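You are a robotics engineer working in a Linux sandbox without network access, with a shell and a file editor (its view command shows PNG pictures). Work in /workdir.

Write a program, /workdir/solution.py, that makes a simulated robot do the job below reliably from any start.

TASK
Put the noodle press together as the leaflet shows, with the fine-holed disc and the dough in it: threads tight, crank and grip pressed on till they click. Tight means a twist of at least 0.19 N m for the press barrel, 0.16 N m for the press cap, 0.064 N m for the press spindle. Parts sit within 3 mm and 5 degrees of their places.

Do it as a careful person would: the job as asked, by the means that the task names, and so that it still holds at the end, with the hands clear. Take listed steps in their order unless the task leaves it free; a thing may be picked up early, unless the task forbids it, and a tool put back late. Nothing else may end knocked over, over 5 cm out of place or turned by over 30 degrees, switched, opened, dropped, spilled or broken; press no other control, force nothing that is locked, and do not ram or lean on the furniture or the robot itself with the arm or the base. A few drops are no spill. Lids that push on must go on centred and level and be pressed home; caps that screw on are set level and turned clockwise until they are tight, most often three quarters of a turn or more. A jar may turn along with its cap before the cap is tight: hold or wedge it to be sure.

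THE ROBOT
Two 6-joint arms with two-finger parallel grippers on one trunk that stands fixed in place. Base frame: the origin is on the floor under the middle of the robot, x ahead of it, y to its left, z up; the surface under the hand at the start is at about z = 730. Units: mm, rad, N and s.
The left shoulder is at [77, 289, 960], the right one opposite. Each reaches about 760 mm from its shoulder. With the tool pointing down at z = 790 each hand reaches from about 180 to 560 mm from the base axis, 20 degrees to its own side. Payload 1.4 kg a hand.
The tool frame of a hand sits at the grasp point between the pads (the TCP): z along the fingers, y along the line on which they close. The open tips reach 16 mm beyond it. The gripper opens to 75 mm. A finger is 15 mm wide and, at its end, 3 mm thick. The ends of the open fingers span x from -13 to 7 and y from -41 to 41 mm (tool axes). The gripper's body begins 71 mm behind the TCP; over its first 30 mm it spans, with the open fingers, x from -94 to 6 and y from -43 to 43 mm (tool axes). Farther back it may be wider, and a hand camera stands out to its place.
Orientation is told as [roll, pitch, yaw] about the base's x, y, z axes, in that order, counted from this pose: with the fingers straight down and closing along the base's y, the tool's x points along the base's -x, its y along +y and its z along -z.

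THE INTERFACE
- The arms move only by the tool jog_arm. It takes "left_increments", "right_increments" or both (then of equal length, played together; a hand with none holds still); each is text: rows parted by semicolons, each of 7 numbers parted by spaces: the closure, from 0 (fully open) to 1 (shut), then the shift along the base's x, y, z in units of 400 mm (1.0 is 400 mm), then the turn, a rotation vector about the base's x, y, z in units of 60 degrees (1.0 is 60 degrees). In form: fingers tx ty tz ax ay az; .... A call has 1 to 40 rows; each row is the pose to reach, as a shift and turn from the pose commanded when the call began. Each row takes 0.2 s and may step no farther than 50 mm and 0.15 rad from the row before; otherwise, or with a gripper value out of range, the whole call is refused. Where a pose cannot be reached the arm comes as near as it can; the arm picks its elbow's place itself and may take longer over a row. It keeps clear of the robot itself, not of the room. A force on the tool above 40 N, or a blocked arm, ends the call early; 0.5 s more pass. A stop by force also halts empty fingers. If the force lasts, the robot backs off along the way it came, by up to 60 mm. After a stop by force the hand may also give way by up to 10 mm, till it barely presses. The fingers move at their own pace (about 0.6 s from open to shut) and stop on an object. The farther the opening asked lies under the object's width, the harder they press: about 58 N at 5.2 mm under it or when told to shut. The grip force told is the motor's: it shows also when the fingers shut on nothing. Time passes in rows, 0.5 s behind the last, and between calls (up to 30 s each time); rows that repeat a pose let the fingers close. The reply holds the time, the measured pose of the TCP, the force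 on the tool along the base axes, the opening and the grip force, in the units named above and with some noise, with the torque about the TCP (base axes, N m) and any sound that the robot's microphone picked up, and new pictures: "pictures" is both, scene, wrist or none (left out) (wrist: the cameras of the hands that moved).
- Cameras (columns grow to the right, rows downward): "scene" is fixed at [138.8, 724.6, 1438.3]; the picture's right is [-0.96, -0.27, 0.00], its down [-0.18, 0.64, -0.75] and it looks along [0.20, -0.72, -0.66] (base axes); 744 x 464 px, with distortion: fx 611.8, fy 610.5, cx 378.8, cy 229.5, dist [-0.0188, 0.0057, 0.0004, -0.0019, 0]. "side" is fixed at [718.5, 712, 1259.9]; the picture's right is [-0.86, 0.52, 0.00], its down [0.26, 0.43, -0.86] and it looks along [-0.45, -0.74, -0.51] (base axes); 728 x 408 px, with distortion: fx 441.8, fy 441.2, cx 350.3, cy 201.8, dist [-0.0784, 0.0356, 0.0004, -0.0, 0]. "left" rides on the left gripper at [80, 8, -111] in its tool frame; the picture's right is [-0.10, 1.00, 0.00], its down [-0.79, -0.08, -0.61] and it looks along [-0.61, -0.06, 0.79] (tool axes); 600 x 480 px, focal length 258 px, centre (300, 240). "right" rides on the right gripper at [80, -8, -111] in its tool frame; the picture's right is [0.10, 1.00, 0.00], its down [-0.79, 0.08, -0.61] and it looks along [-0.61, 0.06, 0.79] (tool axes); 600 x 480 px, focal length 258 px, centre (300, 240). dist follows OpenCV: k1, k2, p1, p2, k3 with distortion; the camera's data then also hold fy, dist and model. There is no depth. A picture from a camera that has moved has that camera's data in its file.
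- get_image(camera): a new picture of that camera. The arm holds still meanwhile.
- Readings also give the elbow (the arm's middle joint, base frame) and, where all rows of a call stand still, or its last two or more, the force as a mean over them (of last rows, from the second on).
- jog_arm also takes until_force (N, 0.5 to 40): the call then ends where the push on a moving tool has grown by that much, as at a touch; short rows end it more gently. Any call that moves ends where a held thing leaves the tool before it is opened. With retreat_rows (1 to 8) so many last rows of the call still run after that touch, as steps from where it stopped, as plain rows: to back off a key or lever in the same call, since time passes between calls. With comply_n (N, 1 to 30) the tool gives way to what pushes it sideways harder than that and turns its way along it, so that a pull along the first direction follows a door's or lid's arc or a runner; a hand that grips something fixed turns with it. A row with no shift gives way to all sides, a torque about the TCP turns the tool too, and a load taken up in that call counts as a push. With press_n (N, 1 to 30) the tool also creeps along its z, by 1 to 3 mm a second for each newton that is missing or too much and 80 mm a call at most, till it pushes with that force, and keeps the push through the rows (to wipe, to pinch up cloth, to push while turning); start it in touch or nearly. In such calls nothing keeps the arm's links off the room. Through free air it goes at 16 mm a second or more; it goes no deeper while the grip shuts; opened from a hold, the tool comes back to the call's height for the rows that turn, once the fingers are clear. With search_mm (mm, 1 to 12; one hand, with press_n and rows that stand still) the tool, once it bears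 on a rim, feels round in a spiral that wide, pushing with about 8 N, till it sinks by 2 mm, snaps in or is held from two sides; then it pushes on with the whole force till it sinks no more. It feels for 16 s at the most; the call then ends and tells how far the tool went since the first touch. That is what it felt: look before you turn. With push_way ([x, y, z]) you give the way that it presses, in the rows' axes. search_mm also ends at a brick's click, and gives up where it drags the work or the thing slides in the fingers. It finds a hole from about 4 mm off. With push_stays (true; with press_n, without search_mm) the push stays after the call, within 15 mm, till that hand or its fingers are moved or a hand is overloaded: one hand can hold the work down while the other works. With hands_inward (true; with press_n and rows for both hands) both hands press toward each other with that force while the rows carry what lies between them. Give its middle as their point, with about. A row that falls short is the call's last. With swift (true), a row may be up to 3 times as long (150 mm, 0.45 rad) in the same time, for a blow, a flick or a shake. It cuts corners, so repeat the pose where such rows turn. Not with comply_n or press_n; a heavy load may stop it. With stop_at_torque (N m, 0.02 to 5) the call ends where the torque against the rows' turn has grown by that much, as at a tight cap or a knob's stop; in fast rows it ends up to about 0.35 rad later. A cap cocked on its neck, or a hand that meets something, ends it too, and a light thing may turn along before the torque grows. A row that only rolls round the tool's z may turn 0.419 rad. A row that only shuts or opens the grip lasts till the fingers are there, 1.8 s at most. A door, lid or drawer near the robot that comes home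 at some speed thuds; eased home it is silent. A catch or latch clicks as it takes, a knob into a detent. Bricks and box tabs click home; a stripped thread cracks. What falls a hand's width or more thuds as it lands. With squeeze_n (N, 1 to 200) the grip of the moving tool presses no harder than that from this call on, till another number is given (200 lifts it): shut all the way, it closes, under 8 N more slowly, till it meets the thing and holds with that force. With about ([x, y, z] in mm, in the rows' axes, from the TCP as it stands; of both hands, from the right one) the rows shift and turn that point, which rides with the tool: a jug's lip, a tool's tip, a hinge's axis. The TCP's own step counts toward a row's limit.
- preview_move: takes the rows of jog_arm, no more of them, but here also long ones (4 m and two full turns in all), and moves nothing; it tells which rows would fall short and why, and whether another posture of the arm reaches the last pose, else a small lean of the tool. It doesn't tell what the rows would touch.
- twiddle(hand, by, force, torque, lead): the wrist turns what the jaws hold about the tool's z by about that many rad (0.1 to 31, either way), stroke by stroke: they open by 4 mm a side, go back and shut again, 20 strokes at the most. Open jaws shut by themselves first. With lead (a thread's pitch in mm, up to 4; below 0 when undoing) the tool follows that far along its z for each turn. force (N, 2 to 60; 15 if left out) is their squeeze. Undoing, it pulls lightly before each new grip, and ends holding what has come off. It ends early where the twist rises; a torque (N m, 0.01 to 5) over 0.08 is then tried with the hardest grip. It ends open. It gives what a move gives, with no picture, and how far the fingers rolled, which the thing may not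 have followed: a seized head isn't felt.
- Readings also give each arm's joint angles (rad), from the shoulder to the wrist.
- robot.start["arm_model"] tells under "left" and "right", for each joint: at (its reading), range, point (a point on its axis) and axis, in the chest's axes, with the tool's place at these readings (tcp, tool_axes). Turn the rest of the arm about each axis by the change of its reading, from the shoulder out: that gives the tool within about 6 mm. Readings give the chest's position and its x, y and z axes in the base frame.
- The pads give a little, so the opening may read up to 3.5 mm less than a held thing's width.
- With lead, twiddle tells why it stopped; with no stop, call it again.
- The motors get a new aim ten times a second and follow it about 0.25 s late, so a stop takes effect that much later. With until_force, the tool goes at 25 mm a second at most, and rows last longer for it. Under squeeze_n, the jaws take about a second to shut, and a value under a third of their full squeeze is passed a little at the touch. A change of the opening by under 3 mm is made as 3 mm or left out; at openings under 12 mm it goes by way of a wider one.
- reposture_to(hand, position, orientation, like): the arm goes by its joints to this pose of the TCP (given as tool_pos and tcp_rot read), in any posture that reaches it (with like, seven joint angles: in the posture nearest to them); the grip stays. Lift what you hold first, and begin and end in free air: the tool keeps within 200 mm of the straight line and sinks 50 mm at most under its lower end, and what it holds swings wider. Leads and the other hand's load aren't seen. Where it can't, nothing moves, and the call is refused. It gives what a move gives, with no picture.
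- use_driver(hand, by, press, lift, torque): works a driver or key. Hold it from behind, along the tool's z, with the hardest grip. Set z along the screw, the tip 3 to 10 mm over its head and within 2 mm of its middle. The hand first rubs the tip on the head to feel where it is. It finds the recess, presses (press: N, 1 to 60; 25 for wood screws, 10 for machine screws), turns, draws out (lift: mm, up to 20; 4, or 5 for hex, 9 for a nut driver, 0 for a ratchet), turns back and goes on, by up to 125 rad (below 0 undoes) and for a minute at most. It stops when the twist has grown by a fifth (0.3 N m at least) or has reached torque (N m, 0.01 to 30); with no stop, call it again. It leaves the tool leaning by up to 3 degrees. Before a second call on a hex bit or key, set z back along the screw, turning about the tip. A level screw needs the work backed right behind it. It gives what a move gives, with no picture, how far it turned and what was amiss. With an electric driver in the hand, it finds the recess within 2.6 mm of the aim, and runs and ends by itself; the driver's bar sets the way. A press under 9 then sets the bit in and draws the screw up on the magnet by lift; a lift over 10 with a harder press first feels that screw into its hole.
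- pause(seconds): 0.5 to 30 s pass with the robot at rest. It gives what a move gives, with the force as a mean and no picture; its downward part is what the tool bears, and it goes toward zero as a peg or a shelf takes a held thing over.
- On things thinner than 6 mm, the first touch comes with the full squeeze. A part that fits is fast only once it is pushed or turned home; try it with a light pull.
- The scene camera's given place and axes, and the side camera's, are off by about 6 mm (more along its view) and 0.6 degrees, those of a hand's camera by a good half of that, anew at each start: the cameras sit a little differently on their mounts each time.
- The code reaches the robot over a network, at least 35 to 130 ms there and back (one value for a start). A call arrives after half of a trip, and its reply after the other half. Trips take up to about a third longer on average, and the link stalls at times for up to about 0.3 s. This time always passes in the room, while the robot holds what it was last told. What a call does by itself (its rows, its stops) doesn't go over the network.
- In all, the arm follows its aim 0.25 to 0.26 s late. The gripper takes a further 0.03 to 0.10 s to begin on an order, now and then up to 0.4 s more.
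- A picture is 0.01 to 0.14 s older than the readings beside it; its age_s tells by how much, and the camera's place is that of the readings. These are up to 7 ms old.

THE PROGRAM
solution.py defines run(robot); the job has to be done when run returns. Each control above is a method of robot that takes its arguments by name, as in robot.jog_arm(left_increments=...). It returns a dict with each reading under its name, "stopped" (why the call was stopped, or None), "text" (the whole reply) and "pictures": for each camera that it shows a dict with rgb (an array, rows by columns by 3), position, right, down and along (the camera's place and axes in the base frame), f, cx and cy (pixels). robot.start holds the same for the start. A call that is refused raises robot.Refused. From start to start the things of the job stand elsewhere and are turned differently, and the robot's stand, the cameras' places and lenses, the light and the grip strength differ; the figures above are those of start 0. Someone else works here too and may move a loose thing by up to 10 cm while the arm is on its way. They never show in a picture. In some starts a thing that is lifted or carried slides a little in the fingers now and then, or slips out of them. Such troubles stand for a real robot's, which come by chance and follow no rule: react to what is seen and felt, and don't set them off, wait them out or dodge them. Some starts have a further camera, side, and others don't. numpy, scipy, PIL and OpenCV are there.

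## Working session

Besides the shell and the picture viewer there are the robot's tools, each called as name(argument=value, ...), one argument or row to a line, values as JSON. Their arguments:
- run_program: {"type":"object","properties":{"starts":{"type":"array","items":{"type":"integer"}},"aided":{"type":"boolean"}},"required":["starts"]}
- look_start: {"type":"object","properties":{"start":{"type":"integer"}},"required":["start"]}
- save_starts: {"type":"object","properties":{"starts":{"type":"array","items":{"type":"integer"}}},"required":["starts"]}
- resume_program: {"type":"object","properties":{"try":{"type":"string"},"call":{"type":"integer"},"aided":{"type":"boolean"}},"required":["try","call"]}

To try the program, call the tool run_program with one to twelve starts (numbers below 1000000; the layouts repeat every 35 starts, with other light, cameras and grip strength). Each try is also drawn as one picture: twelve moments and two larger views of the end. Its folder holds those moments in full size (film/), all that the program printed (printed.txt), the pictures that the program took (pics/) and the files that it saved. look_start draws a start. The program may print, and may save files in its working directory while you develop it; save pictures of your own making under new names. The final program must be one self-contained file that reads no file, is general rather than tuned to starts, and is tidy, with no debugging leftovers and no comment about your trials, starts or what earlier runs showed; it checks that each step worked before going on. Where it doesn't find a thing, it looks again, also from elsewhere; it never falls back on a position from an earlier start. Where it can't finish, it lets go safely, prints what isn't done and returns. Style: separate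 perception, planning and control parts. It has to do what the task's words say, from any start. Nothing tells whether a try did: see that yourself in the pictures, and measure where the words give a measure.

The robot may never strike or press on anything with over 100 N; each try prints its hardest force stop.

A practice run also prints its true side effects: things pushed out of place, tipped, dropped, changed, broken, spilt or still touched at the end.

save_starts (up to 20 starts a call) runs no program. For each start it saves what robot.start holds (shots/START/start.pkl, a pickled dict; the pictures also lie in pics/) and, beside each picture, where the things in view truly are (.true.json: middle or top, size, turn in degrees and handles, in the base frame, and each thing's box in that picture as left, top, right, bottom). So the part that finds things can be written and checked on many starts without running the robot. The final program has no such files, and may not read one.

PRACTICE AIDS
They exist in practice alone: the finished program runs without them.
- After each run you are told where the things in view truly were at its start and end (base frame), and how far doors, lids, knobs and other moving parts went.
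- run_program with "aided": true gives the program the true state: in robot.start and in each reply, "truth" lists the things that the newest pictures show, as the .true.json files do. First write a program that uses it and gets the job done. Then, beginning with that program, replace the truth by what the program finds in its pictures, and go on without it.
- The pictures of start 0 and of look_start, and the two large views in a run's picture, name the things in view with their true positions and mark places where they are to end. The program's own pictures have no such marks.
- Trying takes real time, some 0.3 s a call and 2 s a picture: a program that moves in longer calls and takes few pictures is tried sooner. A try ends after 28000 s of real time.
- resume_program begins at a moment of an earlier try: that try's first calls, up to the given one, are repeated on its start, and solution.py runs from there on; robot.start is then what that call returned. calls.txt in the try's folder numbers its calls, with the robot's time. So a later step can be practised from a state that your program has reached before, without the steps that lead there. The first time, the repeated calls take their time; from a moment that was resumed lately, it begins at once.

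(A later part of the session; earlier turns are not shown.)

View /workdir/dev/v/scenes0.jpg

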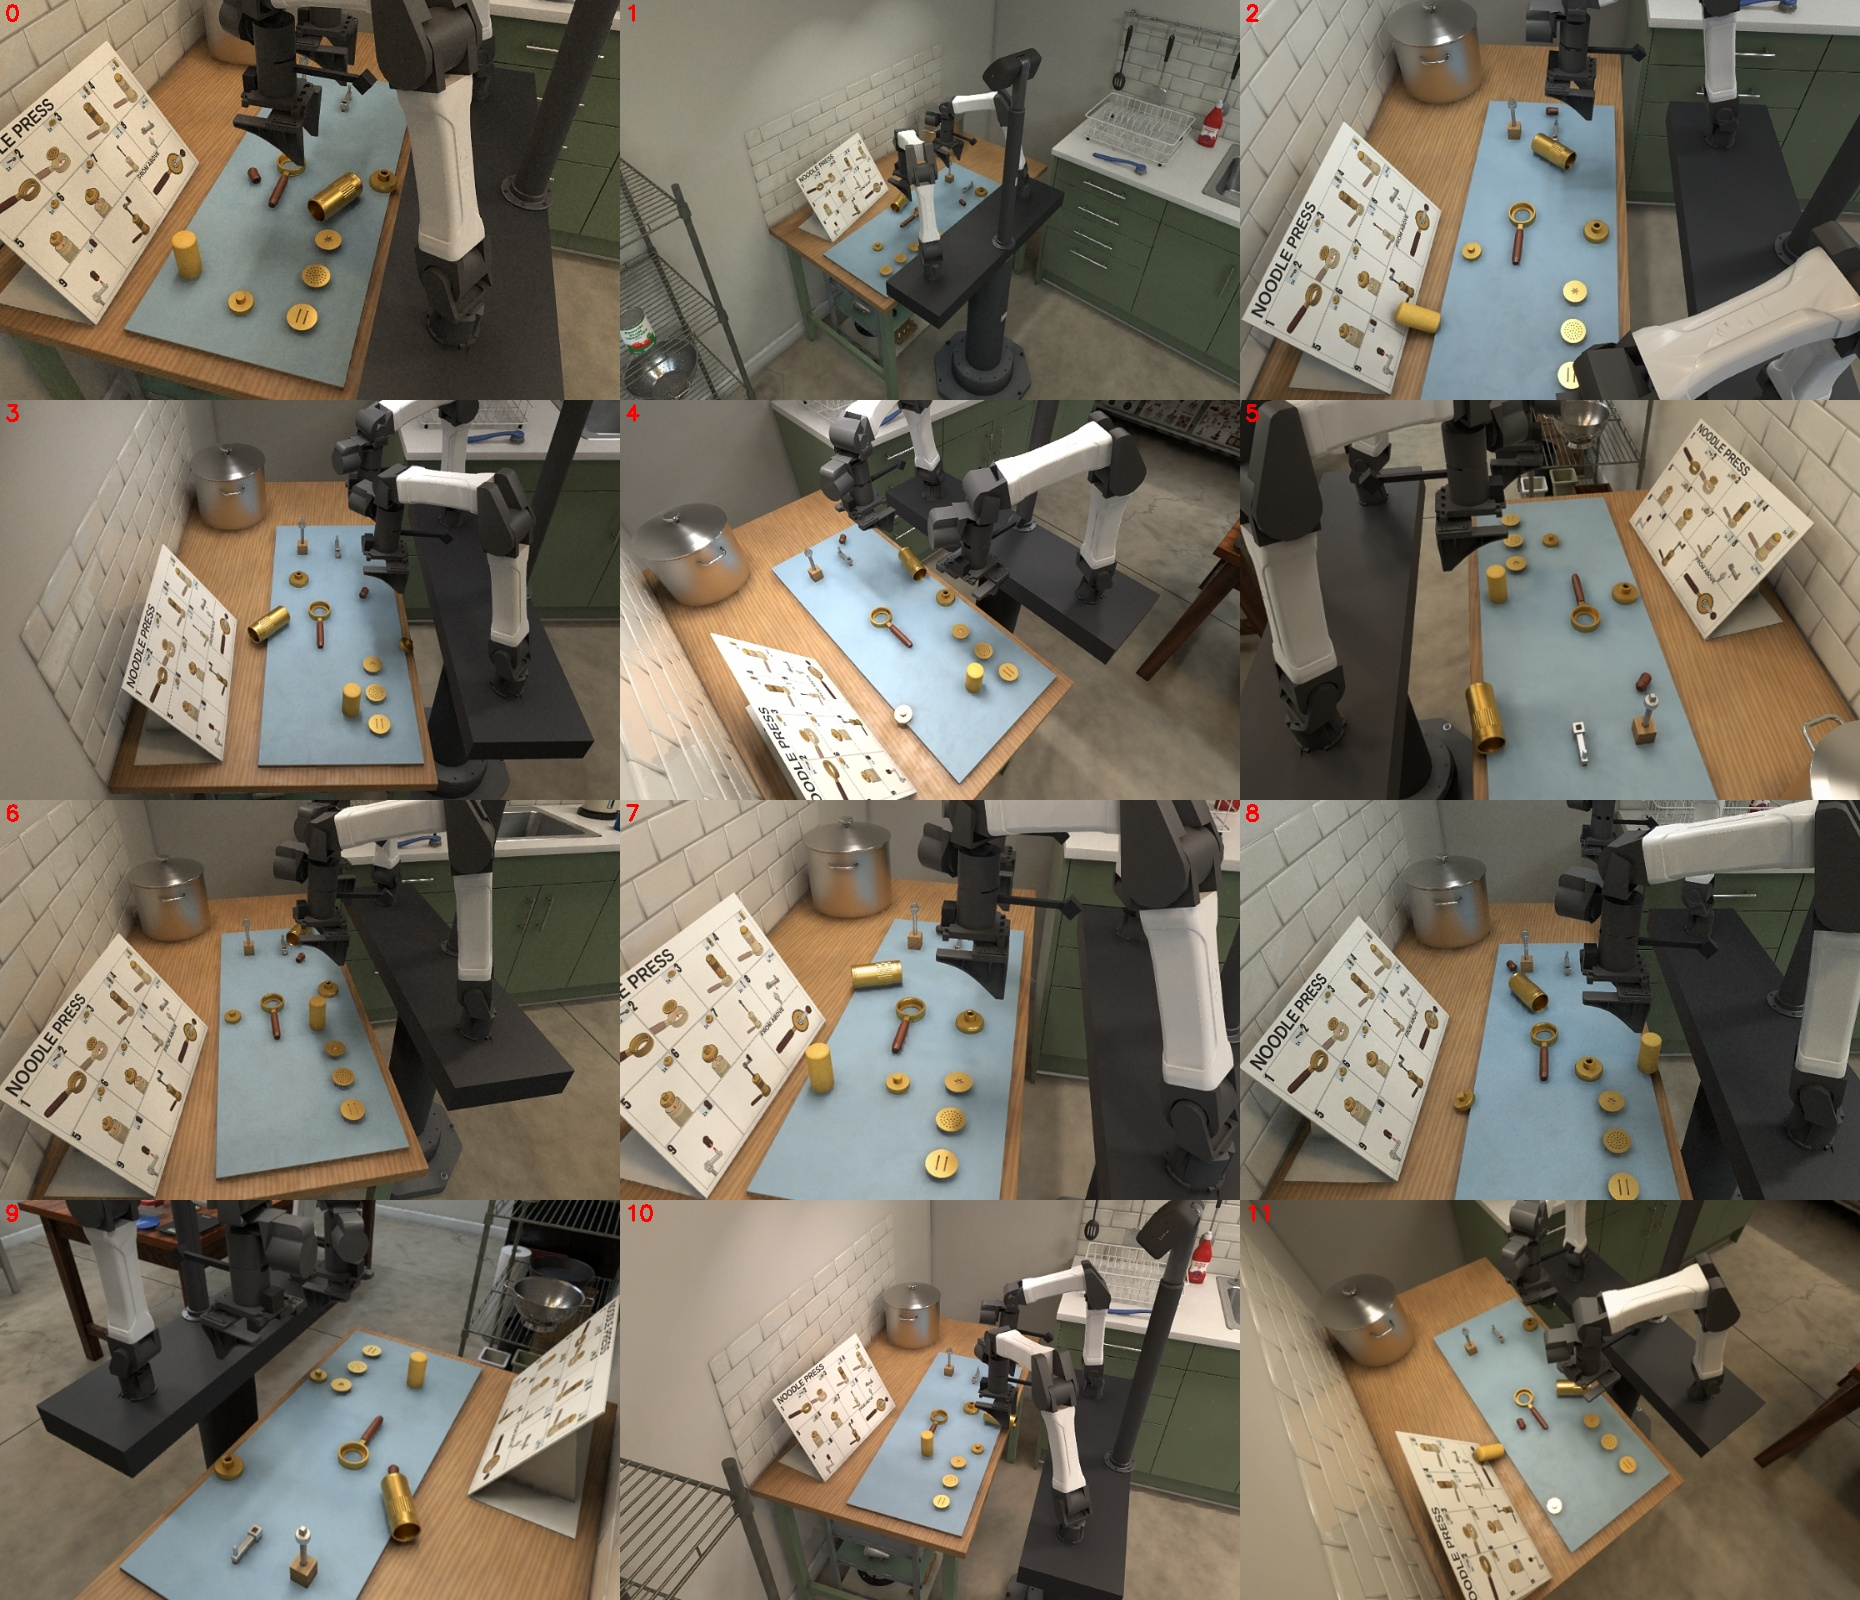

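```bash
cd /workdir; cat > dev/kin.py <<'E'
import numpy as np, pickle
from scipy.spatial.transform import Rotation as Rot
DOWN=np.diag([-1.,1.,-1.])
def rpy2R(r): return Rot.from_euler('xyz',r).as_matrix()@DOWN
def R2rpy(R): return Rot.from_matrix(R@DOWN.T).as_euler('xyz')
class Arm:
    def __init__(s,start,side):
        m=start['arm_model'][side]; s.idx=[0,1,3,4,5,6]
        s.at=np.array(m['at'])[s.idx]; s.rng=np.array(m['range'])[s.idx]
        o=np.array(start['chest position'])
        s.pt=np.array(m['point'])[s.idx]+o; s.ax=np.array(m['axis'])[s.idx]; s.ax/=np.linalg.norm(s.ax,axis=1)[:,None]
        s.tcp=np.array(m['tcp'])+o; s.R0=np.array(m['tool_axes']).T
    def fk(s,q,jac=False):
        R=np.eye(3); t=np.zeros(3); A=[];P=[]
        for i in range(6):
            A.append(R@s.ax[i]); P.append(R@s.pt[i]+t)
            Ri=Rot.from_rotvec(s.ax[i]*(q[i]-s.at[i])).as_matrix()
            t=t+R@(s.pt[i]-Ri@s.pt[i]); R=R@Ri
        p=R@s.tcp+t; Rt=R@s.R0
        if not jac: return p,Rt
        A=np.array(A);P=np.array(P)
        return p,Rt,np.vstack([np.cross(A,p-P).T,A.T]),P
    def ik(s,p,R,q0=None):
        q=s.at.copy() if q0 is None else np.array(q0,float)
        for it in range(100):
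            pp,RR,J,_=s.fk(q,True)
            e=np.r_[p-pp,200*Rot.from_matrix(R@RR.T).as_rotvec()]
            if np.linalg.norm(e)<0.05: break
            J=J.copy(); J[3:]*=200
            dq=np.linalg.solve(J.T@J+25*np.eye(6),J.T@e)
            dq*=min(1,0.3/np.abs(dq).max())
            q=np.clip(q+dq,s.rng[:,0],s.rng[:,1])
        return q,np.linalg.norm(e)
if __name__=='__main__':
    st=pickle.load(open('/workdir/shots/0/start.pkl','rb'))
    np.set_printoptions(precision=2,suppress=True,linewidth=200)
    a=Arm(st,'left')
    print(a.pt,a.ax)
    for z in (750,800,860,920,1000,1050):
        print('z',z)
        for y in (400,300,200,100,0,-100,-200,-300):
            print('%5d'%y,' '.join('%4d'%min(999,a.ik(np.array([x,y,z]),rpy2R([0,0,np.arctan2(y-300,x-60)]))[1]) for x in range(150,750,50)))
E
python3 dev/kin.py
cat > solution.py <<'E'
import numpy as np, cv2
from scipy.spatial.transform import Rotation as Rot
DOWN=np.diag([-1.,1.,-1.])
def rpy2R(r): return Rot.from_euler('xyz',r).as_matrix()@DOWN
def run(robot):
    s=robot.start
    cmd={h:[np.array(s[h+'_tool_pos']),rpy2R(s[h+'_tcp_rot'])] for h in('left','right')}
    def move(h,p,rpy,g=0.0,pic='wrist'):
        p0,R0=cmd[h]; R=rpy2R(np.radians(rpy)); p=np.array(p,float)
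        rv=Rot.from_matrix(R@R0.T).as_rotvec()
        n=int(max(np.linalg.norm(p-p0)/35,np.linalg.norm(rv)/0.13))+1
        rows=[[g,*((p-p0)*min(1,k/n)/400),*(rv*min(1,k/n)/np.radians(60))] for k in range(1,n+3)]
        r=robot.jog_arm(**{h+'_increments':';'.join(' '.join('%.5f'%v for v in x) for x in rows)},pictures=pic)
        cmd[h]=[p,R]
        print('CMD',h,p,np.radians(rpy).round(3)); print(r['text'])
        return r
    r=move('left',[480,200,1060],[0,-45,0]); print(list(r.keys()))
    move('left',[620,260,1040],[0,-45,0])
    move('left',[620,150,1040],[0,-45,0])
    move('left',[620,40,1040],[0,-45,0])
    move('left',[570,260,960],[0,-45,0])
    move('left',[570,150,960],[0,-45,0])
    move('left',[570,40,960],[0,-45,0])
    move('left',[530,40,900],[0,-45,0])
    move('left',[530,150,900],[0,-45,0])
    move('left',[400,200,950],[0,0,0])
    move('left',[310,185,790],[0,0,0])
    move('left',[310,185,850],[0,0,0])
    move('left',[410,268,800],[0,0,0])
    move('left',[300,300,950],[0,0,0])
    move('right',[440,-80,790],[0,0,0])
    move('right',[440,-80,850],[0,0,0])
    move('right',[320,0,850],[0,0,0])
    move('right',[240,-92,850],[0,0,0])
    move('right',[300,-365,850],[0,0,0])
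    move('right',[370,-365,810],[0,0,0])
    move('right',[370,-360,900],[0,0,0])
    move('right',[470,-360,900],[0,0,0])
E
```

```text
[[  60.   300.1  919. ]
 [  76.7  289.1  959.9]
 [ 148.9  242.  1209.4]
 [ 360.   104.2 1203.4]
 [ 393.8   82.1 1129.9]
 [ 360.8  103.1 1094.1]] [[ 0.    0.   -1.  ]
 [ 0.55  0.84  0.  ]
 [ 0.55  0.84  0.  ]
 [ 0.55  0.84  0.  ]
 [ 0.84 -0.55  0.01]
 [-0.    0.02  1.  ]]
z 750
  400    0    0    0    0    0    0    0    0    8   52   96  137
  300    0    0    0    0    0    0    0    0    0   44   87  118
  200    0    0    0    0    0    0    0    0    8   51   92  138
  100    0    0    0    0    0    0    0    0   28   74  117  160
    0    0    0    0    0    0    0    0   33   74  113  152  192
 -100    0    0    0    0    2   23   58   92  126  161  197  232
 -200   17   25   40   56   73  100  127  156  186  217  248  282
 -300  103  110  121  131  155  177  200  224  250  278  308  340
z 800
  400    0    0    0    0    0    0    0    0   11   57   99  141
  300    0    0    0    0    0    0    0    0    4   45   82  134
  200    0    0    0    0    0    0    0    0    9   55  100  144
  100    0    0    0    0    0    0    0    0   38   80  122  163
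    0    0    0    0    0    0    0    5   42   79  117  155  194
 -100    0    0    0    0    7   35   65   97  130  163  199  235
 -200   16   30   40   58   82  106  132  159  188  219  251  285
 -300  106  114  118  141  160  180  201  226  252  281  311  342
z 860
  400    0    0    0    0    0    0    0    0   20   52   97  140
  300    0    0    0    0    0    0    0    0   21   51   97  143
  200    0    0    0    0    0    0    0    0   23   53   97  147
  100    0    0    0    0    0    0    0   38   38   76  122  170
    0    0    0    0    0    0    0   36   40   74  117  161  202
 -100    0    0    0    0   32   36   60   94  132  172  207  242
 -200   25   31   46   59   78  104  133  166  196  226  258  291
 -300  105  116  135  148  166  187  209  233  259  287  317  348
z 920
  400    0    0    0    0    0    0    0   58   47   62  109  154
  300    0    0    0    0    0    0    0    0   44   57   94  139
  200    0    0    0    0    0    0    0   58   58   64  100  146
  100    0    0    0    0    0    0    0   70   57   81  123  169
    0    0    0    0    0    0   51   65   58   80  118  160  205
 -100    0    0    5   78   64   56   69   97  132  170  211  253
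 -200   49   45   54   67   83  106  133  164  198  234  269  302
 -300  117  123  131  145  165  188  214  242  270  298  327  357
z 1000
  400    0    0    0    0    0    0  126   93   70   86  119  159
  300    1    0    0    0    0    0   47  109   89   87  111  150
  200    0    0    0    0    0    0  118  118   90   90  117  157
  100    0    0    0    0    0   60  128   97   86  102  136  178
    0    0    0    0   35  145  116   93   86  101  132  170  212
 -100  136  120  122  107   92   86   93  114  144  179  218  259
 -200   73   80   87   92  103  121  145  174  206  240  277  316
 -300  126  132  141  156  174  196  221  248  279  311  345  375
z 1050
  400   38   25   20   24   45  141  130  102   93  105  133  170
  300   62   35   22   21   35   84  160  133  110  106  127  163
  200   37   25   20   24   45  150  167  130  107  108  133  170
  100   19   21   29   49  160  173  139  113  105  119  150  189
    0   50   69  152  182  155  128  109  105  119  146  182  222
 -100  137  142  135  121  109  104  111  130  158  191  228  267
 -200   97  103  105  110  120  137  159  186  216  250  285  323
 -300  139  145  155  169  186  207  230  257  287  318  352  387
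```

run_program(
  starts=[0],
  aided=true,
)

```text
start 0: the program ran to its end; ended at 41 s after 22 calls; force stops 0; side effects: none; picture: runs/003_start0/film.png
truly, at the start (base frame, mm): fine-holed disc middle [279.0, 185.0, 753.0], turned -90.0 degrees; dough roll middle [495.0, 226.0, 783.0], turned -161.0 degrees; press piston middle [384.0, 268.0, 754.0], turned 86.0 degrees; press barrel middle [290.0, 0.0, 767.0], turned 54.0 degrees; press cap middle [209.0, -92.0, 757.0], turned 25.0 degrees; press spindle middle [459.0, -360.0, 801.0], turned -90.0 degrees; press crank middle [349.0, -365.0, 764.0], turned -90.0 degrees; wooden crank grip middle [472.0, -31.0, 753.0], turned 129.0 degrees; star disc middle [279.0, 100.0, 753.0], turned -90.0 degrees; blue parts board middle [369.0, -70.0, 753.0], turned -90.0 degrees; press ring middle [409.0, -40.0, 751.0], turned -90.0 degrees; ribbon disc middle [279.0, 270.0, 753.0], turned -90.0 degrees; noodle press leaflet middle [701.0, 155.0, 863.0], turned -88.0 degrees
truly, at the end (base frame, mm): fine-holed disc middle [279.0, 185.0, 753.0], turned -90.0 degrees; dough roll middle [495.0, 226.0, 783.0], turned -161.0 degrees; press piston middle [384.0, 268.0, 754.0], turned 86.0 degrees; press barrel middle [290.0, 0.0, 767.0], turned 54.0 degrees; press cap middle [209.0, -92.0, 757.0], turned 25.0 degrees; press spindle middle [459.0, -360.0, 801.0], turned -90.0 degrees; press crank middle [349.0, -365.0, 764.0], turned -90.0 degrees; wooden crank grip middle [472.0, -31.0, 753.0], turned 129.0 degrees; ribbon disc middle [279.0, 270.0, 753.0], turned -90.0 degrees; stock pot lid middle [704.0, -600.0, 944.0], turned -78.0 degrees; star disc middle [279.0, 100.0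, 753.0], turned -90.0 degrees; stock pot middle [704.0, -600.0, 826.0], turned -78.0 degrees; blue parts board middle [369.0, -70.0, 753.0], turned -90.0 degrees; press ring middle [409.0, -40.0, 751.0], turned -90.0 degrees
left_mean force: [1.06, 0.16, -0.66]
left_wrist_torque: [0.12, -0.01, 0.02]
left_grip_width: 75.0
left_gripper_force: 0.1
left_joint angles: [-0.298, 0.11, 0.0, 1.847, 1.192, 1.588, -0.291]
left_elbow: [106.9, 314.1, 1222.1]
right_tool_pos: [365.3, -365.9, 812.7]
right_tcp_rot: [0.002, 0.005, 0.002]
right_ft_force: [-2.6, 0.2, 0.0]
right_mean force: [-3.15, 0.51, 0.9]
right_wrist_torque: [-0.02, 0.03, 0.04]
right_grip_width: 75.0
right_gripper_force: 0.0
right_joint angles: [-0.187, 0.499, 0.0, 1.895, 0.752, 1.571, -0.188]
right_elbow: [204.0, -327.1, 1191.9]
right joints allow a turn about the tool's z of: [2.269, -1.92]
chest position: [0.0, 0.1, 959.9]
chest axes: [[1.0, 0.0, 0.0], [0.0, 1.0, 0.0], [0.0, 0.0, 1.0]]
CMD right [ 370. -360.  900.] [0. 0. 0.]
t: 39.2
left_tool_pos: [298.8, 389.7, 946.3]
left_tcp_rot: [0.014, 0.012, 0.009]
left_ft_force: [0.5, 0.3, -0.1]
left_mean force: [1.11, 0.17, -0.2]
left_wrist_torque: [0.05, -0.05, 0.03]
left_grip_width: 75.0
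left_gripper_force: 0.0
left_joint angles: [-0.298, 0.11, 0.0, 1.847, 1.192, 1.587, -0.291]
left_elbow: [106.9, 314.1, 1222.1]
right_tool_pos: [367.8, -362.5, 892.7]
right_tcp_rot: [0.004, 0.014, 0.002]
right_ft_force: [-0.2, 0.3, -0.4]
right_mean force: [-0.04, -0.22, -1.53]
right_wrist_torque: [0.0, -0.06, 0.02]
right_grip_width: 75.0
right_gripper_force: 0.0
right_joint angles: [-0.176, 0.384, 0.0, 1.717, 1.054, 1.571, -0.178]
right_elbow: [176.9, -321.1, 1204.9]
right joints allow a turn about the tool's z of: [2.269, -1.92]
chest position: [0.0, 0.1, 959.9]
chest axes: [[1.0, 0.0, 0.0], [0.0, 1.0, 0.0], [0.0, 0.0, 1.0]]
CMD right [ 470. -360.  900.] [0. 0. 0.]
t: 40.8
left_tool_pos: [298.7, 389.6, 946.4]
left_tcp_rot: [0.014, 0.012, 0.009]
left_ft_force: [1.7, 0.9, -0.6]
left_mean force: [1.49, 0.05, -0.76]
left_wrist_torque: [0.03, -0.02, 0.02]
left_grip_width: 75.0
left_gripper_force: 0.0
left_joint angles: [-0.298, 0.11, 0.0, 1.847, 1.192, 1.587, -0.291]
left_elbow: [106.9, 314.1, 1222.1]
right_tool_pos: [470.8, -363.3, 903.1]
right_tcp_rot: [-0.002, -0.019, 0.002]
right_ft_force: [-4.6, -0.6, -0.8]
right_mean force: [-4.69, 0.4, -1.06]
right_wrist_torque: [-0.01, -0.06, 0.02]
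right_grip_width: 75.0
right_gripper_force: 0.0
right_joint angles: [-0.138, 0.763, 0.0, 1.073, 1.286, 1.571, -0.141]
right_elbow: [261.1, -328.0, 1150.9]
right joints allow a turn about the tool's z of: [2.269, -1.92]
chest position: [0.0, 0.1, 959.9]
chest axes: [[1.0, 0.0, 0.0], [0.0, 1.0, 0.0], [0.0, 0.0, 1.0]]
```

```bash
cd /workdir; ls runs/003_start0 runs/003_start0/pics | head -30; head -c 1500 runs/003_start0/calls.txt; grep -E -A3 "^CMD" runs/003_start0/printed.txt | grep -vE "^t:|--" | head -42; grep -vE "^(left|right|chest|t:|CMD)" runs/003_start0/printed.txt | head; cat runs/003_start0/pics/002*.true.json | head -c 600
```

```text
runs/003_start0:
calls.txt
film
film.png
pics
printed.txt
solution.py

runs/003_start0/pics:
000_left.json
000_left.png
000_right.json
000_right.png
000_scene.json
000_scene.png
000_side.json
000_side.png
001_left.json
001_left.png
002_left.json
002_left.png
003_left.json
003_left.png
005_left.json
005_left.png
006_left.json
006_left.png
007_left.json
007_left.png
008_left.json
1 2.4 s jog_arm
2 4.3 s jog_arm
3 6.1 s jog_arm
4 6.9 s jog_arm
5 9.3 s jog_arm
6 11.0 s jog_arm
7 12.8 s jog_arm
8 14.4 s jog_arm
9 16.1 s jog_arm
10 18.6 s jog_arm
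11 20.7 s jog_arm
12 22.1 s jog_arm
13 23.9 s jog_arm
14 26.0 s jog_arm
15 28.4 s jog_arm
16 29.8 s jog_arm
17 31.7 s jog_arm
18 33.5 s jog_arm
19 36.1 s jog_arm
20 37.7 s jog_arm
21 39.2 s jog_arm
22 40.8 s jog_arm
CMD left [ 480.  200. 1060.] [ 0.    -0.785  0.   ]
left_tool_pos: [479.5, 197.4, 1056.0]
left_tcp_rot: [-0.005, -0.766, 0.003]
CMD left [ 620.  260. 1040.] [ 0.    -0.785  0.   ]
left_tool_pos: [618.0, 259.2, 1045.4]
left_tcp_rot: [0.0, -0.8, 0.01]
CMD left [ 620.  150. 1040.] [ 0.    -0.785  0.   ]
left_tool_pos: [620.1, 150.1, 1046.6]
left_tcp_rot: [-0.012, -0.799, -0.002]
CMD left [ 620.   40. 1040.] [ 0.    -0.785  0.   ]
left_tool_pos: [618.7, 129.6, 1040.9]
left_tcp_rot: [-0.005, -0.785, -0.005]
CMD left [570. 260. 960.] [ 0.    -0.785  0.   ]
left_tool_pos: [568.9, 348.7, 952.0]
left_tcp_rot: [0.0, -0.763, 0.013]
CMD left [570. 150. 960.] [ 0.    -0.785  0.   ]
left_tool_pos: [566.0, 239.4, 952.3]
left_tcp_rot: [0.0, -0.766, -0.009]
CMD left [570.  40. 960.] [ 0.    -0.785  0.   ]
left_tool_pos: [567.6, 129.8, 962.6]
left_tcp_rot: [-0.009, -0.79, -0.002]
CMD left [530.  40. 900.] [ 0.    -0.785  0.   ]
left_tool_pos: [529.1, 130.0, 893.9]
left_tcp_rot: [0.007, -0.764, -0.012]
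CMD left [530. 150. 900.] [ 0.    -0.785  0.   ]
left_tool_pos: [527.7, 238.7, 892.7]
left_tcp_rot: [0.007, -0.765, 0.005]
CMD left [400. 200. 950.] [0. 0. 0.]
left_tool_pos: [397.5, 288.4, 950.4]
left_tcp_rot: [0.012, -0.009, 0.005]
CMD left [310. 185. 790.] [0. 0. 0.]
left_tool_pos: [313.7, 275.3, 793.4]
left_tcp_rot: [0.009, -0.016, 0.0]
CMD left [310. 185. 850.] [0. 0. 0.]
left_tool_pos: [306.6, 276.7, 844.7]
left_tcp_rot: [0.01, 0.01, 0.0]
CMD left [410. 268. 800.] [0. 0. 0.]
left_tool_pos: [409.7, 356.4, 801.7]
left_tcp_rot: [0.015, -0.012, 0.007]
CMD left [300. 300. 950.] [0. 0. 0.]
left_tool_pos: [298.7, 389.4, 945.8]
left_tcp_rot: [0.014, 0.014, 0.007]
['stopped', 'text', 't', 'left_tool_pos', 'left_tcp_rot', 'left_ft_force', 'left_mean force', 'left_wrist_torque', 'left_grip_width', 'left_gripper_force', 'left_joint angles', 'left_elbow', 'right_tool_pos', 'right_tcp_rot', 'right_ft_force', 'right_mean force', 'right_wrist_torque', 'right_grip_width', 'right_gripper_force', 'right_joint angles', 'right_elbow', "left joints allow a turn about the tool's z of", 'chest position', 'chest axes', 'truth', 'pictures']cat: 'runs/003_start0/pics/002*.true.json': No such file or directory
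```

```bash
cd /workdir; grep -A12 "CMD left \[ 620.   40" runs/003_start0/printed.txt; ls runs/003_start0/pics | grep png | tr '\n' ' '; python3 -c "
import cv2,numpy as np
ims=[cv2.imread(f'runs/003_start0/pics/{i:03d}_left.png') for i in (1,2,3,5,6,7,8,9)]
cv2.imwrite('dev/v/a.jpg',np.vstack([np.hstack([cv2.rotate(i,cv2.ROTATE_180) for i in ims[k*4:k*4+4]]) for k in range(2)]))"
```

```text
CMD left [ 620.   40. 1040.] [ 0.    -0.785  0.   ]
t: 6.9
left_tool_pos: [618.7, 129.6, 1040.9]
left_tcp_rot: [-0.005, -0.785, -0.005]
left_ft_force: [-3.1, 1.5, -1.3]
left_wrist_torque: [-0.04, -0.05, -0.05]
left_grip_width: 75.0
left_gripper_force: 0.0
left_joint angles: [0.344, 0.944, 0.0, 0.33, 1.11, 1.803, 0.243]
left_elbow: [280.0, 220.9, 1115.2]
left hand out of reach, approached as far as the arm can: row 1 (row 1: the arm can't take that pose from this posture; short by 6.0 mm and 0.0 rad)
right_tool_pos: [306.0, -135.9, 962.5]
right_tcp_rot: [0.016, -0.009, 0.0]
000_left.png 000_right.png 000_scene.png 000_side.png 001_left.png 002_left.png 003_left.png 005_left.png 006_left.png 007_left.png 008_left.png 010_left.png 011_left.png 012_left.png 014_left.png 015_left.png 016_left.png 018_left.png 019_right.png 020_right.png 022_right.png 023_right.png 024_right.png 026_right.png 027_right.png 028_right.png [ WARN:0@0.061] global loadsave.cpp:275 findDecoder imread_('runs/003_start0/pics/009_left.png'): can't open/read file: check file path/integrity
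Traceback (most recent call last):
  File "<string>", line 4, in <module>
    cv2.imwrite('dev/v/a.jpg',np.vstack([np.hstack([cv2.rotate(i,cv2.ROTATE_180) for i in ims[k*4:k*4+4]]) for k in range(2)]))
                                         ~~~~~~~~~^^^^^^^^^^^^^^^^^^^^^^^^^^^^^^^^^^^^^^^^^^^^^^^^^^^^^^^^
ValueError: all the input arrays must have same number of dimensions, but the array at index 0 has 3 dimension(s) and the array at index 3 has 1 dimension(s)
```

View /workdir/dev/v/a.jpg

```text
The path /workdir/dev/v/a.jpg does not exist. Please provide a valid path.
```

```bash
cd /workdir; cat > dev/mont.py <<'E'
import cv2,numpy as np,sys,glob,os
# usage: mont.py out cols scale files...   (hand pictures are turned upright)
def mont(files,cols=3,sc=1.0,out='/workdir/dev/v/a.jpg',crop=None,rot=True):
    ims=[]
    for f in files:
        im=cv2.imread(f)
        if crop: im=im[crop[1]:crop[3],crop[0]:crop[2]]
        if rot and ('left' in f or 'right' in f): im=cv2.rotate(im,cv2.ROTATE_180)
        im=cv2.resize(im,None,fx=sc,fy=sc,interpolation=cv2.INTER_CUBIC if sc>1 else cv2.INTER_AREA)
        if ims: im=cv2.resize(im,ims[0].shape[1::-1])
        cv2.putText(im,os.path.basename(f)[:-4],(3,14),0,0.5,(0,0,255),1); ims.append(im)
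    while len(ims)%cols: ims.append(np.zeros_like(ims[0]))
    cv2.imwrite(out,np.vstack([np.hstack(ims[k:k+cols]) for k in range(0,len(ims),cols)]),[1,92])
if __name__=='__main__':
    run=glob.glob('/workdir/runs/%s*'%sys.argv[1])[0]
    fs=[]
    for a in sys.argv[4:]:
        fs+=sorted(glob.glob(run+'/pics/%03d_*.png'%int(a))) if a.isdigit() else sorted(glob.glob(run+'/'+a))
    mont(fs,int(sys.argv[2]),float(sys.argv[3]))
E
python3 dev/mont.py 003 3 1 2 3 7 8 10 11
```

```text
(no output)
```

View /workdir/dev/v/a.jpg

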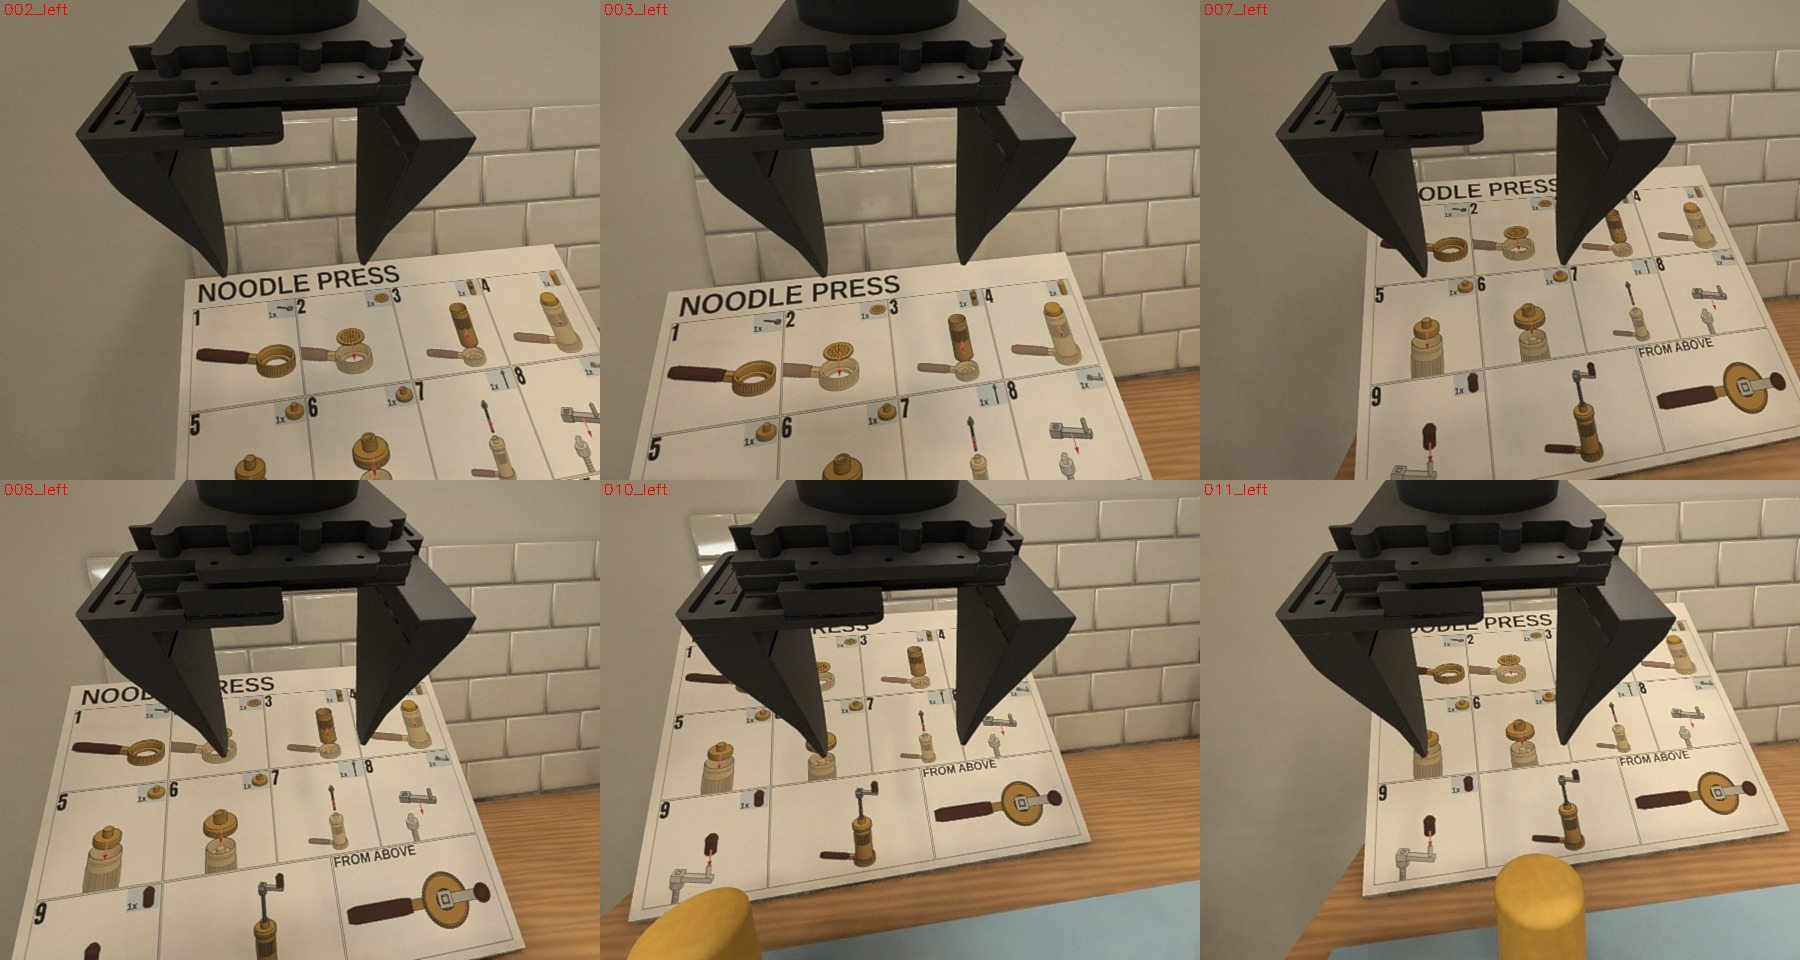

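```bash
cd /workdir; python3 -c "
import cv2,numpy as np
def L(i): return cv2.rotate(cv2.imread(f'runs/003_start0/pics/{i:03d}_left.png'),cv2.ROTATE_180)
a=L(3)[270:480,180:560]; b=L(8)[270:480,60:500]; c=L(7)[300:480,160:600]
f=lambda x:cv2.resize(x,(1320,int(1320*x.shape[0]/x.shape[1])),interpolation=cv2.INTER_CUBIC)
cv2.imwrite('dev/v/b.jpg',np.vstack([f(a),f(c)]))"; python3 dev/mont.py 003 3 1 14 19 20 22 23 24 26 27 28
```

```text
(no output)
```

View /workdir/dev/v/b.jpg

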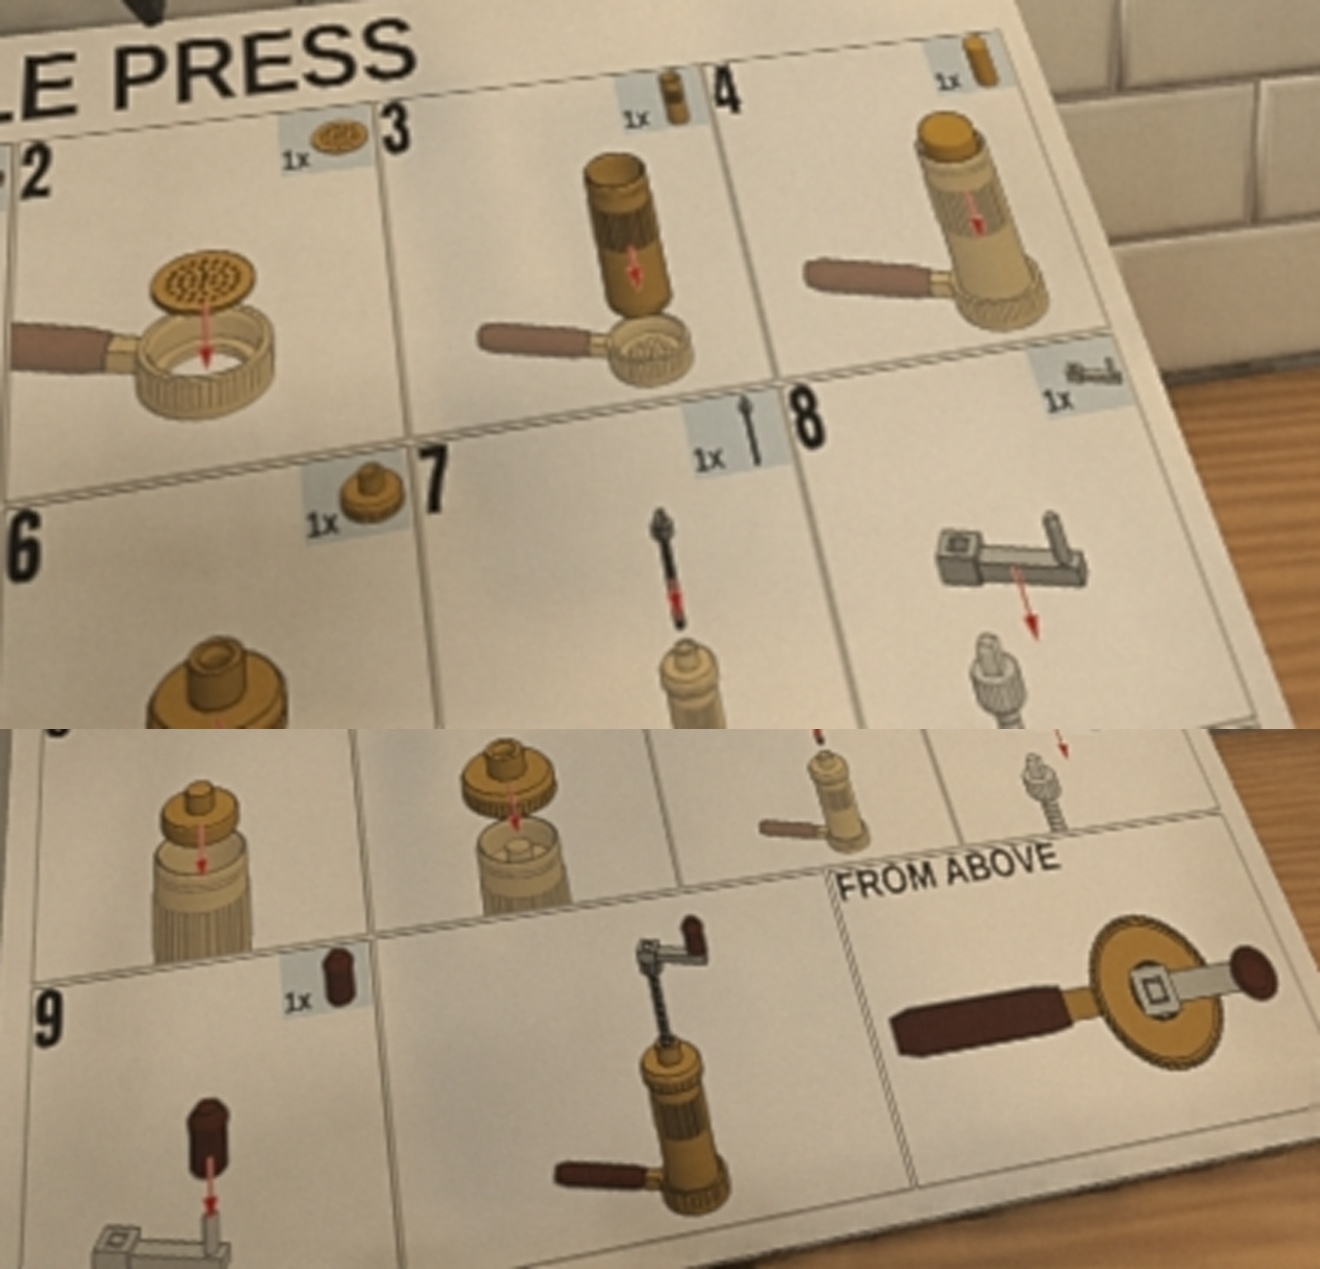

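View /workdir/dev/v/a.jpg

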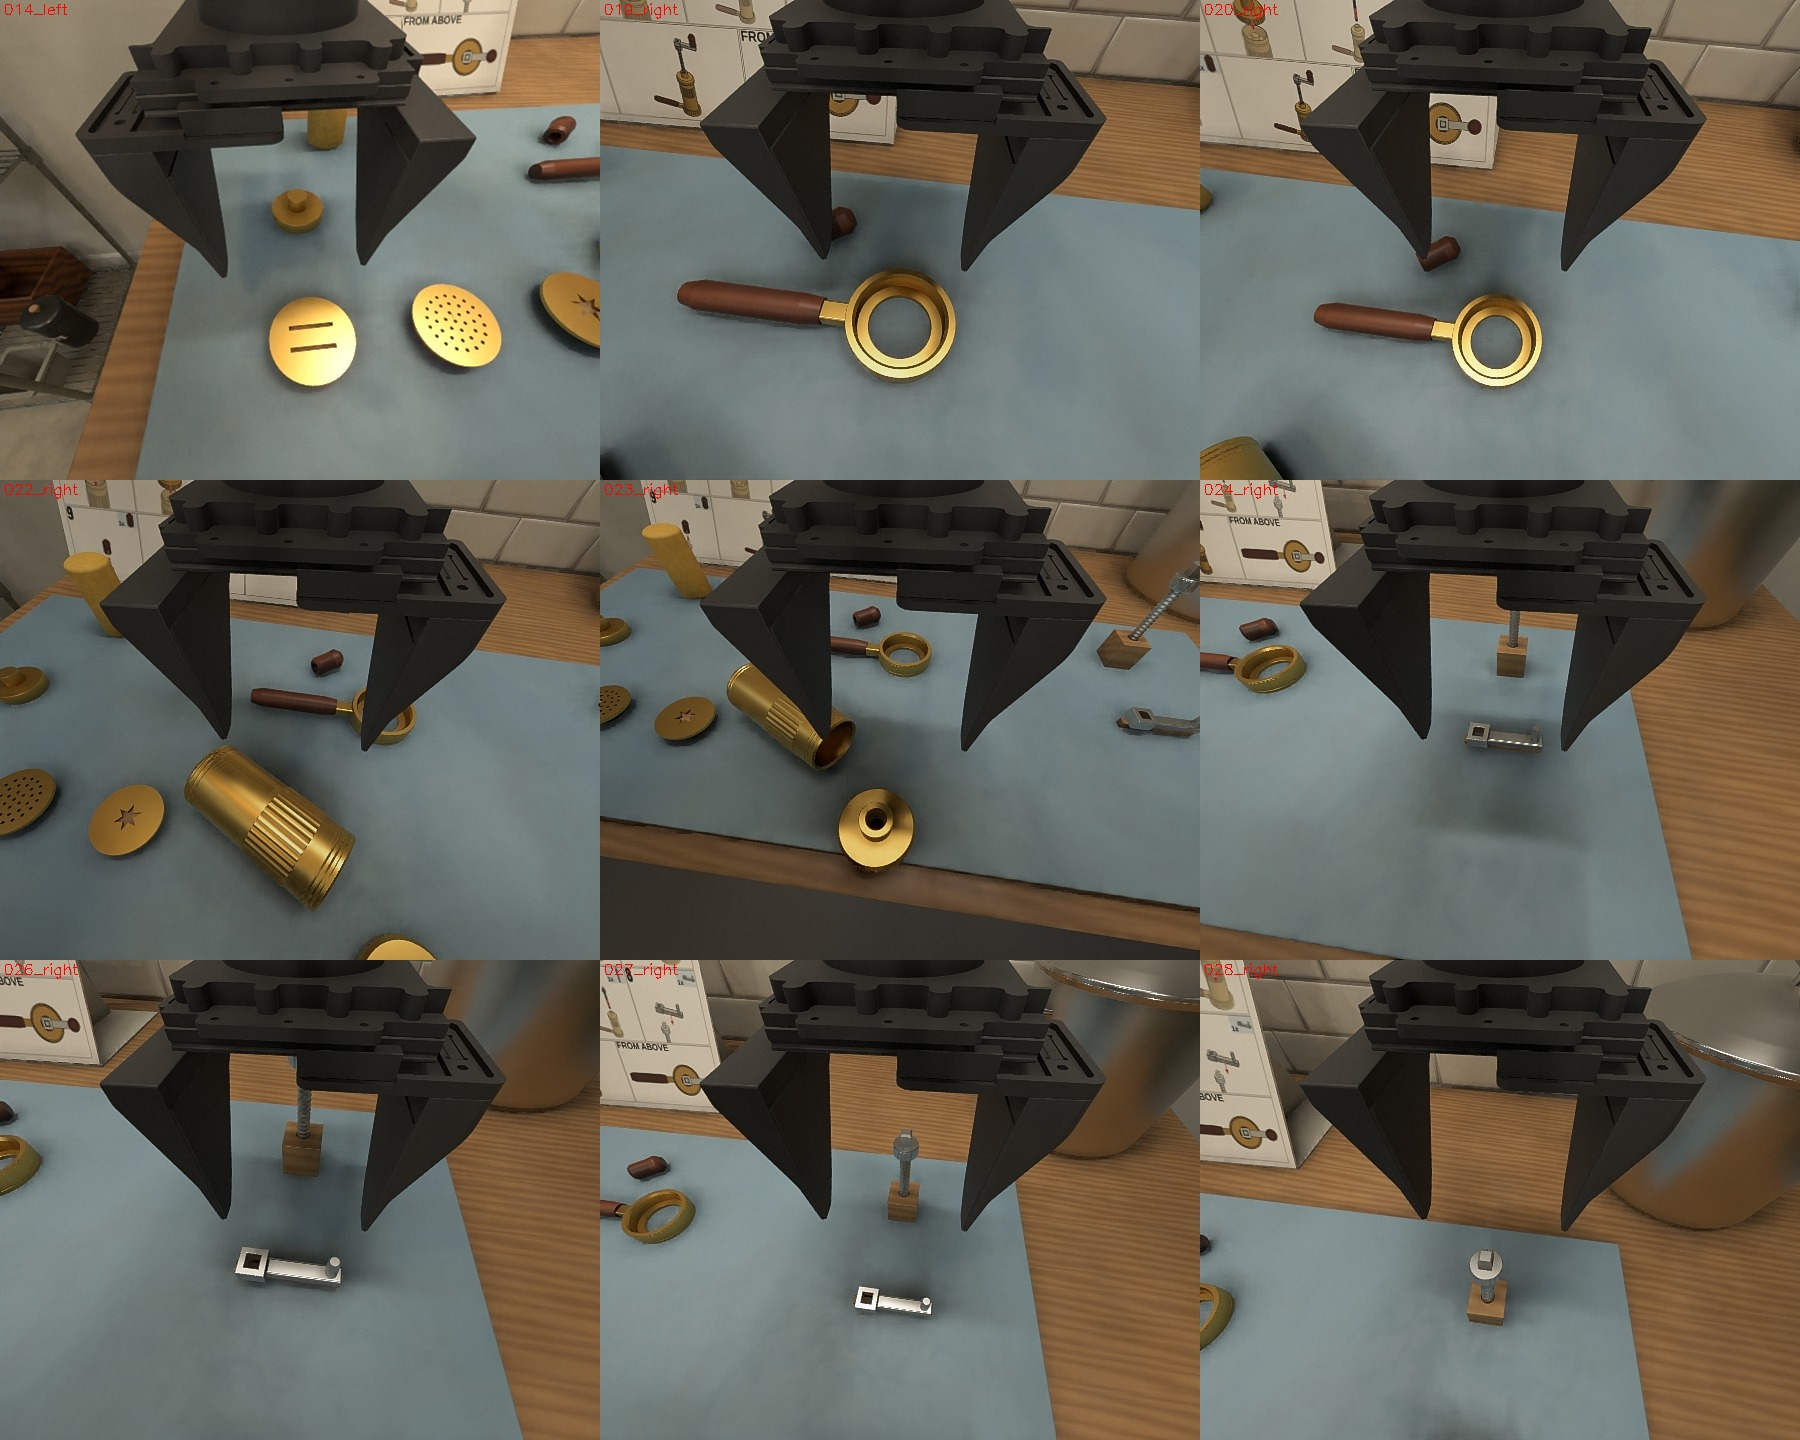

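```bash
cd /workdir; cat > dev/collect1.py <<'E'
import numpy as np, cv2, pickle, time
from scipy.spatial.transform import Rotation as Rot
DOWN=np.diag([-1.,1.,-1.])
def rpy2R(r): return Rot.from_euler('xyz',r).as_matrix()@DOWN
class Arm:
    def __init__(s,start,side):
        m=start['arm_model'][side]; s.idx=[0,1,3,4,5,6]
        s.at=np.array(m['at'])[s.idx]; s.rng=np.array(m['range'])[s.idx]
        o=np.array(start['chest position'])
        s.pt=np.array(m['point'])[s.idx]+o; s.ax=np.array(m['axis'])[s.idx]; s.ax/=np.linalg.norm(s.ax,axis=1)[:,None]
        s.tcp=np.array(m['tcp'])+o; s.R0=np.array(m['tool_axes']).T
    def fk(s,q,jac=False):
        R=np.eye(3); t=np.zeros(3); A=[];P=[]
        for i in range(6):
            A.append(R@s.ax[i]); P.append(R@s.pt[i]+t)
            Ri=Rot.from_rotvec(s.ax[i]*(q[i]-s.at[i])).as_matrix()
            t=t+R@(s.pt[i]-Ri@s.pt[i]); R=R@Ri
        p=R@s.tcp+t; Rt=R@s.R0
        if not jac: return p,Rt
        A=np.array(A);P=np.array(P)
        return p,Rt,np.vstack([np.cross(A,p-P).T,A.T]),P
    def ik(s,p,R,q0=None):
        q=s.at.copy() if q0 is None else np.array(q0,float)
        for it in range(60):
            pp,RR,J,_=s.fk(q,True)
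            e=np.r_[p-pp,200*Rot.from_matrix(R@RR.T).as_rotvec()]
            if np.linalg.norm(e)<0.05: break
            J=J.copy(); J[3:]*=200
            dq=np.linalg.solve(J.T@J+25*np.eye(6),J.T@e)
            dq*=min(1,0.3/np.abs(dq).max())
            q=np.clip(q+dq,s.rng[:,0]+0.08,s.rng[:,1]-0.08)
        return q,np.linalg.norm(e)
def run(robot):
    s=robot.start; log=[]
    arm={h:Arm(s,h) for h in('left','right')}
    cmd={h:[np.array(s[h+'_tool_pos']),rpy2R(s[h+'_tcp_rot'])] for h in('left','right')}
    def keep(kind,h,r):
        d={k:v for k,v in r.items() if k!='pictures'}
        d['pictures']={k:{a:(b if a!='rgb' else cv2.imencode('.png',b[:,:,::-1])[1]) for a,b in v.items()} for k,v in r.get('pictures',{}).items()}
        d['kind']=kind; d['hand']=h; d['cmd']={k:list(v) for k,v in cmd.items()}; d['wall']=time.time(); log.append(d)
    keep('start',None,s)
    def repo(h,p,rpy):
        r=robot.reposture_to(hand=h,position=list(map(float,p)),orientation=list(map(float,np.radians(rpy)))); cmd[h]=[np.array(p,float),rpy2R(np.radians(rpy))]; keep('repo',h,r); print(r['text'][-300:])
    def move(h,p,rpy,g=0.0,pic='wrist',hold=3):
        p0,R0=cmd[h]; R=rpy2R(np.radians(rpy)); p=np.array(p,float)
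        rv=Rot.from_matrix(R@R0.T).as_rotvec()
        n=int(max(np.linalg.norm(p-p0)/35,np.linalg.norm(rv)/0.13))+1
        rows=[[g,*((p-p0)*min(1,k/n)/400),*(rv*min(1,k/n)/np.radians(60))] for k in range(1,n+hold+1)]
        r=robot.jog_arm(**{h+'_increments':';'.join(' '.join('%.6f'%v for v in x) for x in rows)},pictures=pic)
        cmd[h]=[p,R]; keep('move',h,r)
        if r['stopped'] or 'short' in r['text']: print('STOP',r['stopped'],[l for l in r['text'].split('\n') if 'short' in l]); repo(h,p,rpy)
        return r
    rng=np.random.default_rng(1)
    repo('left',[250,380,960],[0,0,0])
    for h,sg in(('right',-1),('left',1)):
        repo(h,[300,sg*200,930],[0,0,0])
        n=0
        while n<36:
            p=[rng.uniform(230,520),sg*rng.uniform(-40,330),rng.uniform(890,990)]
            az=np.degrees(np.arctan2(p[1]-sg*300,p[0]-60))
            rpy=[rng.uniform(-15,15),rng.uniform(-35,12),az+rng.uniform(-70,70)] if n%2 else [0,0,az+rng.uniform(-70,70)]
            if arm[h].ik(np.array(p),rpy2R(np.radians(rpy)))[1]>0.1: continue
            move(h,p,rpy); n+=1
        p=np.array([330,sg*120,900.])
        move(h,p,[0,0,0])
        for ax in range(3):
            for d in (2,2,2,2,4,-2,-2,-2,-2,-2,-2,-4,-4,4,4):
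                p[ax]+=d; move(h,p,[0,0,0],pic='wrist' if (h=='right' and abs(d)==4) else 'none')
        print(robot.preview_move(**{h+'_increments':'0 1 0 0 0 0 0'}))
        repo(h,[250,sg*380,960],[0,0,0])
    pickle.dump(log,open('log.pkl','wb'))
E
cp dev/collect1.py solution.py
```

```text
(no output)
```

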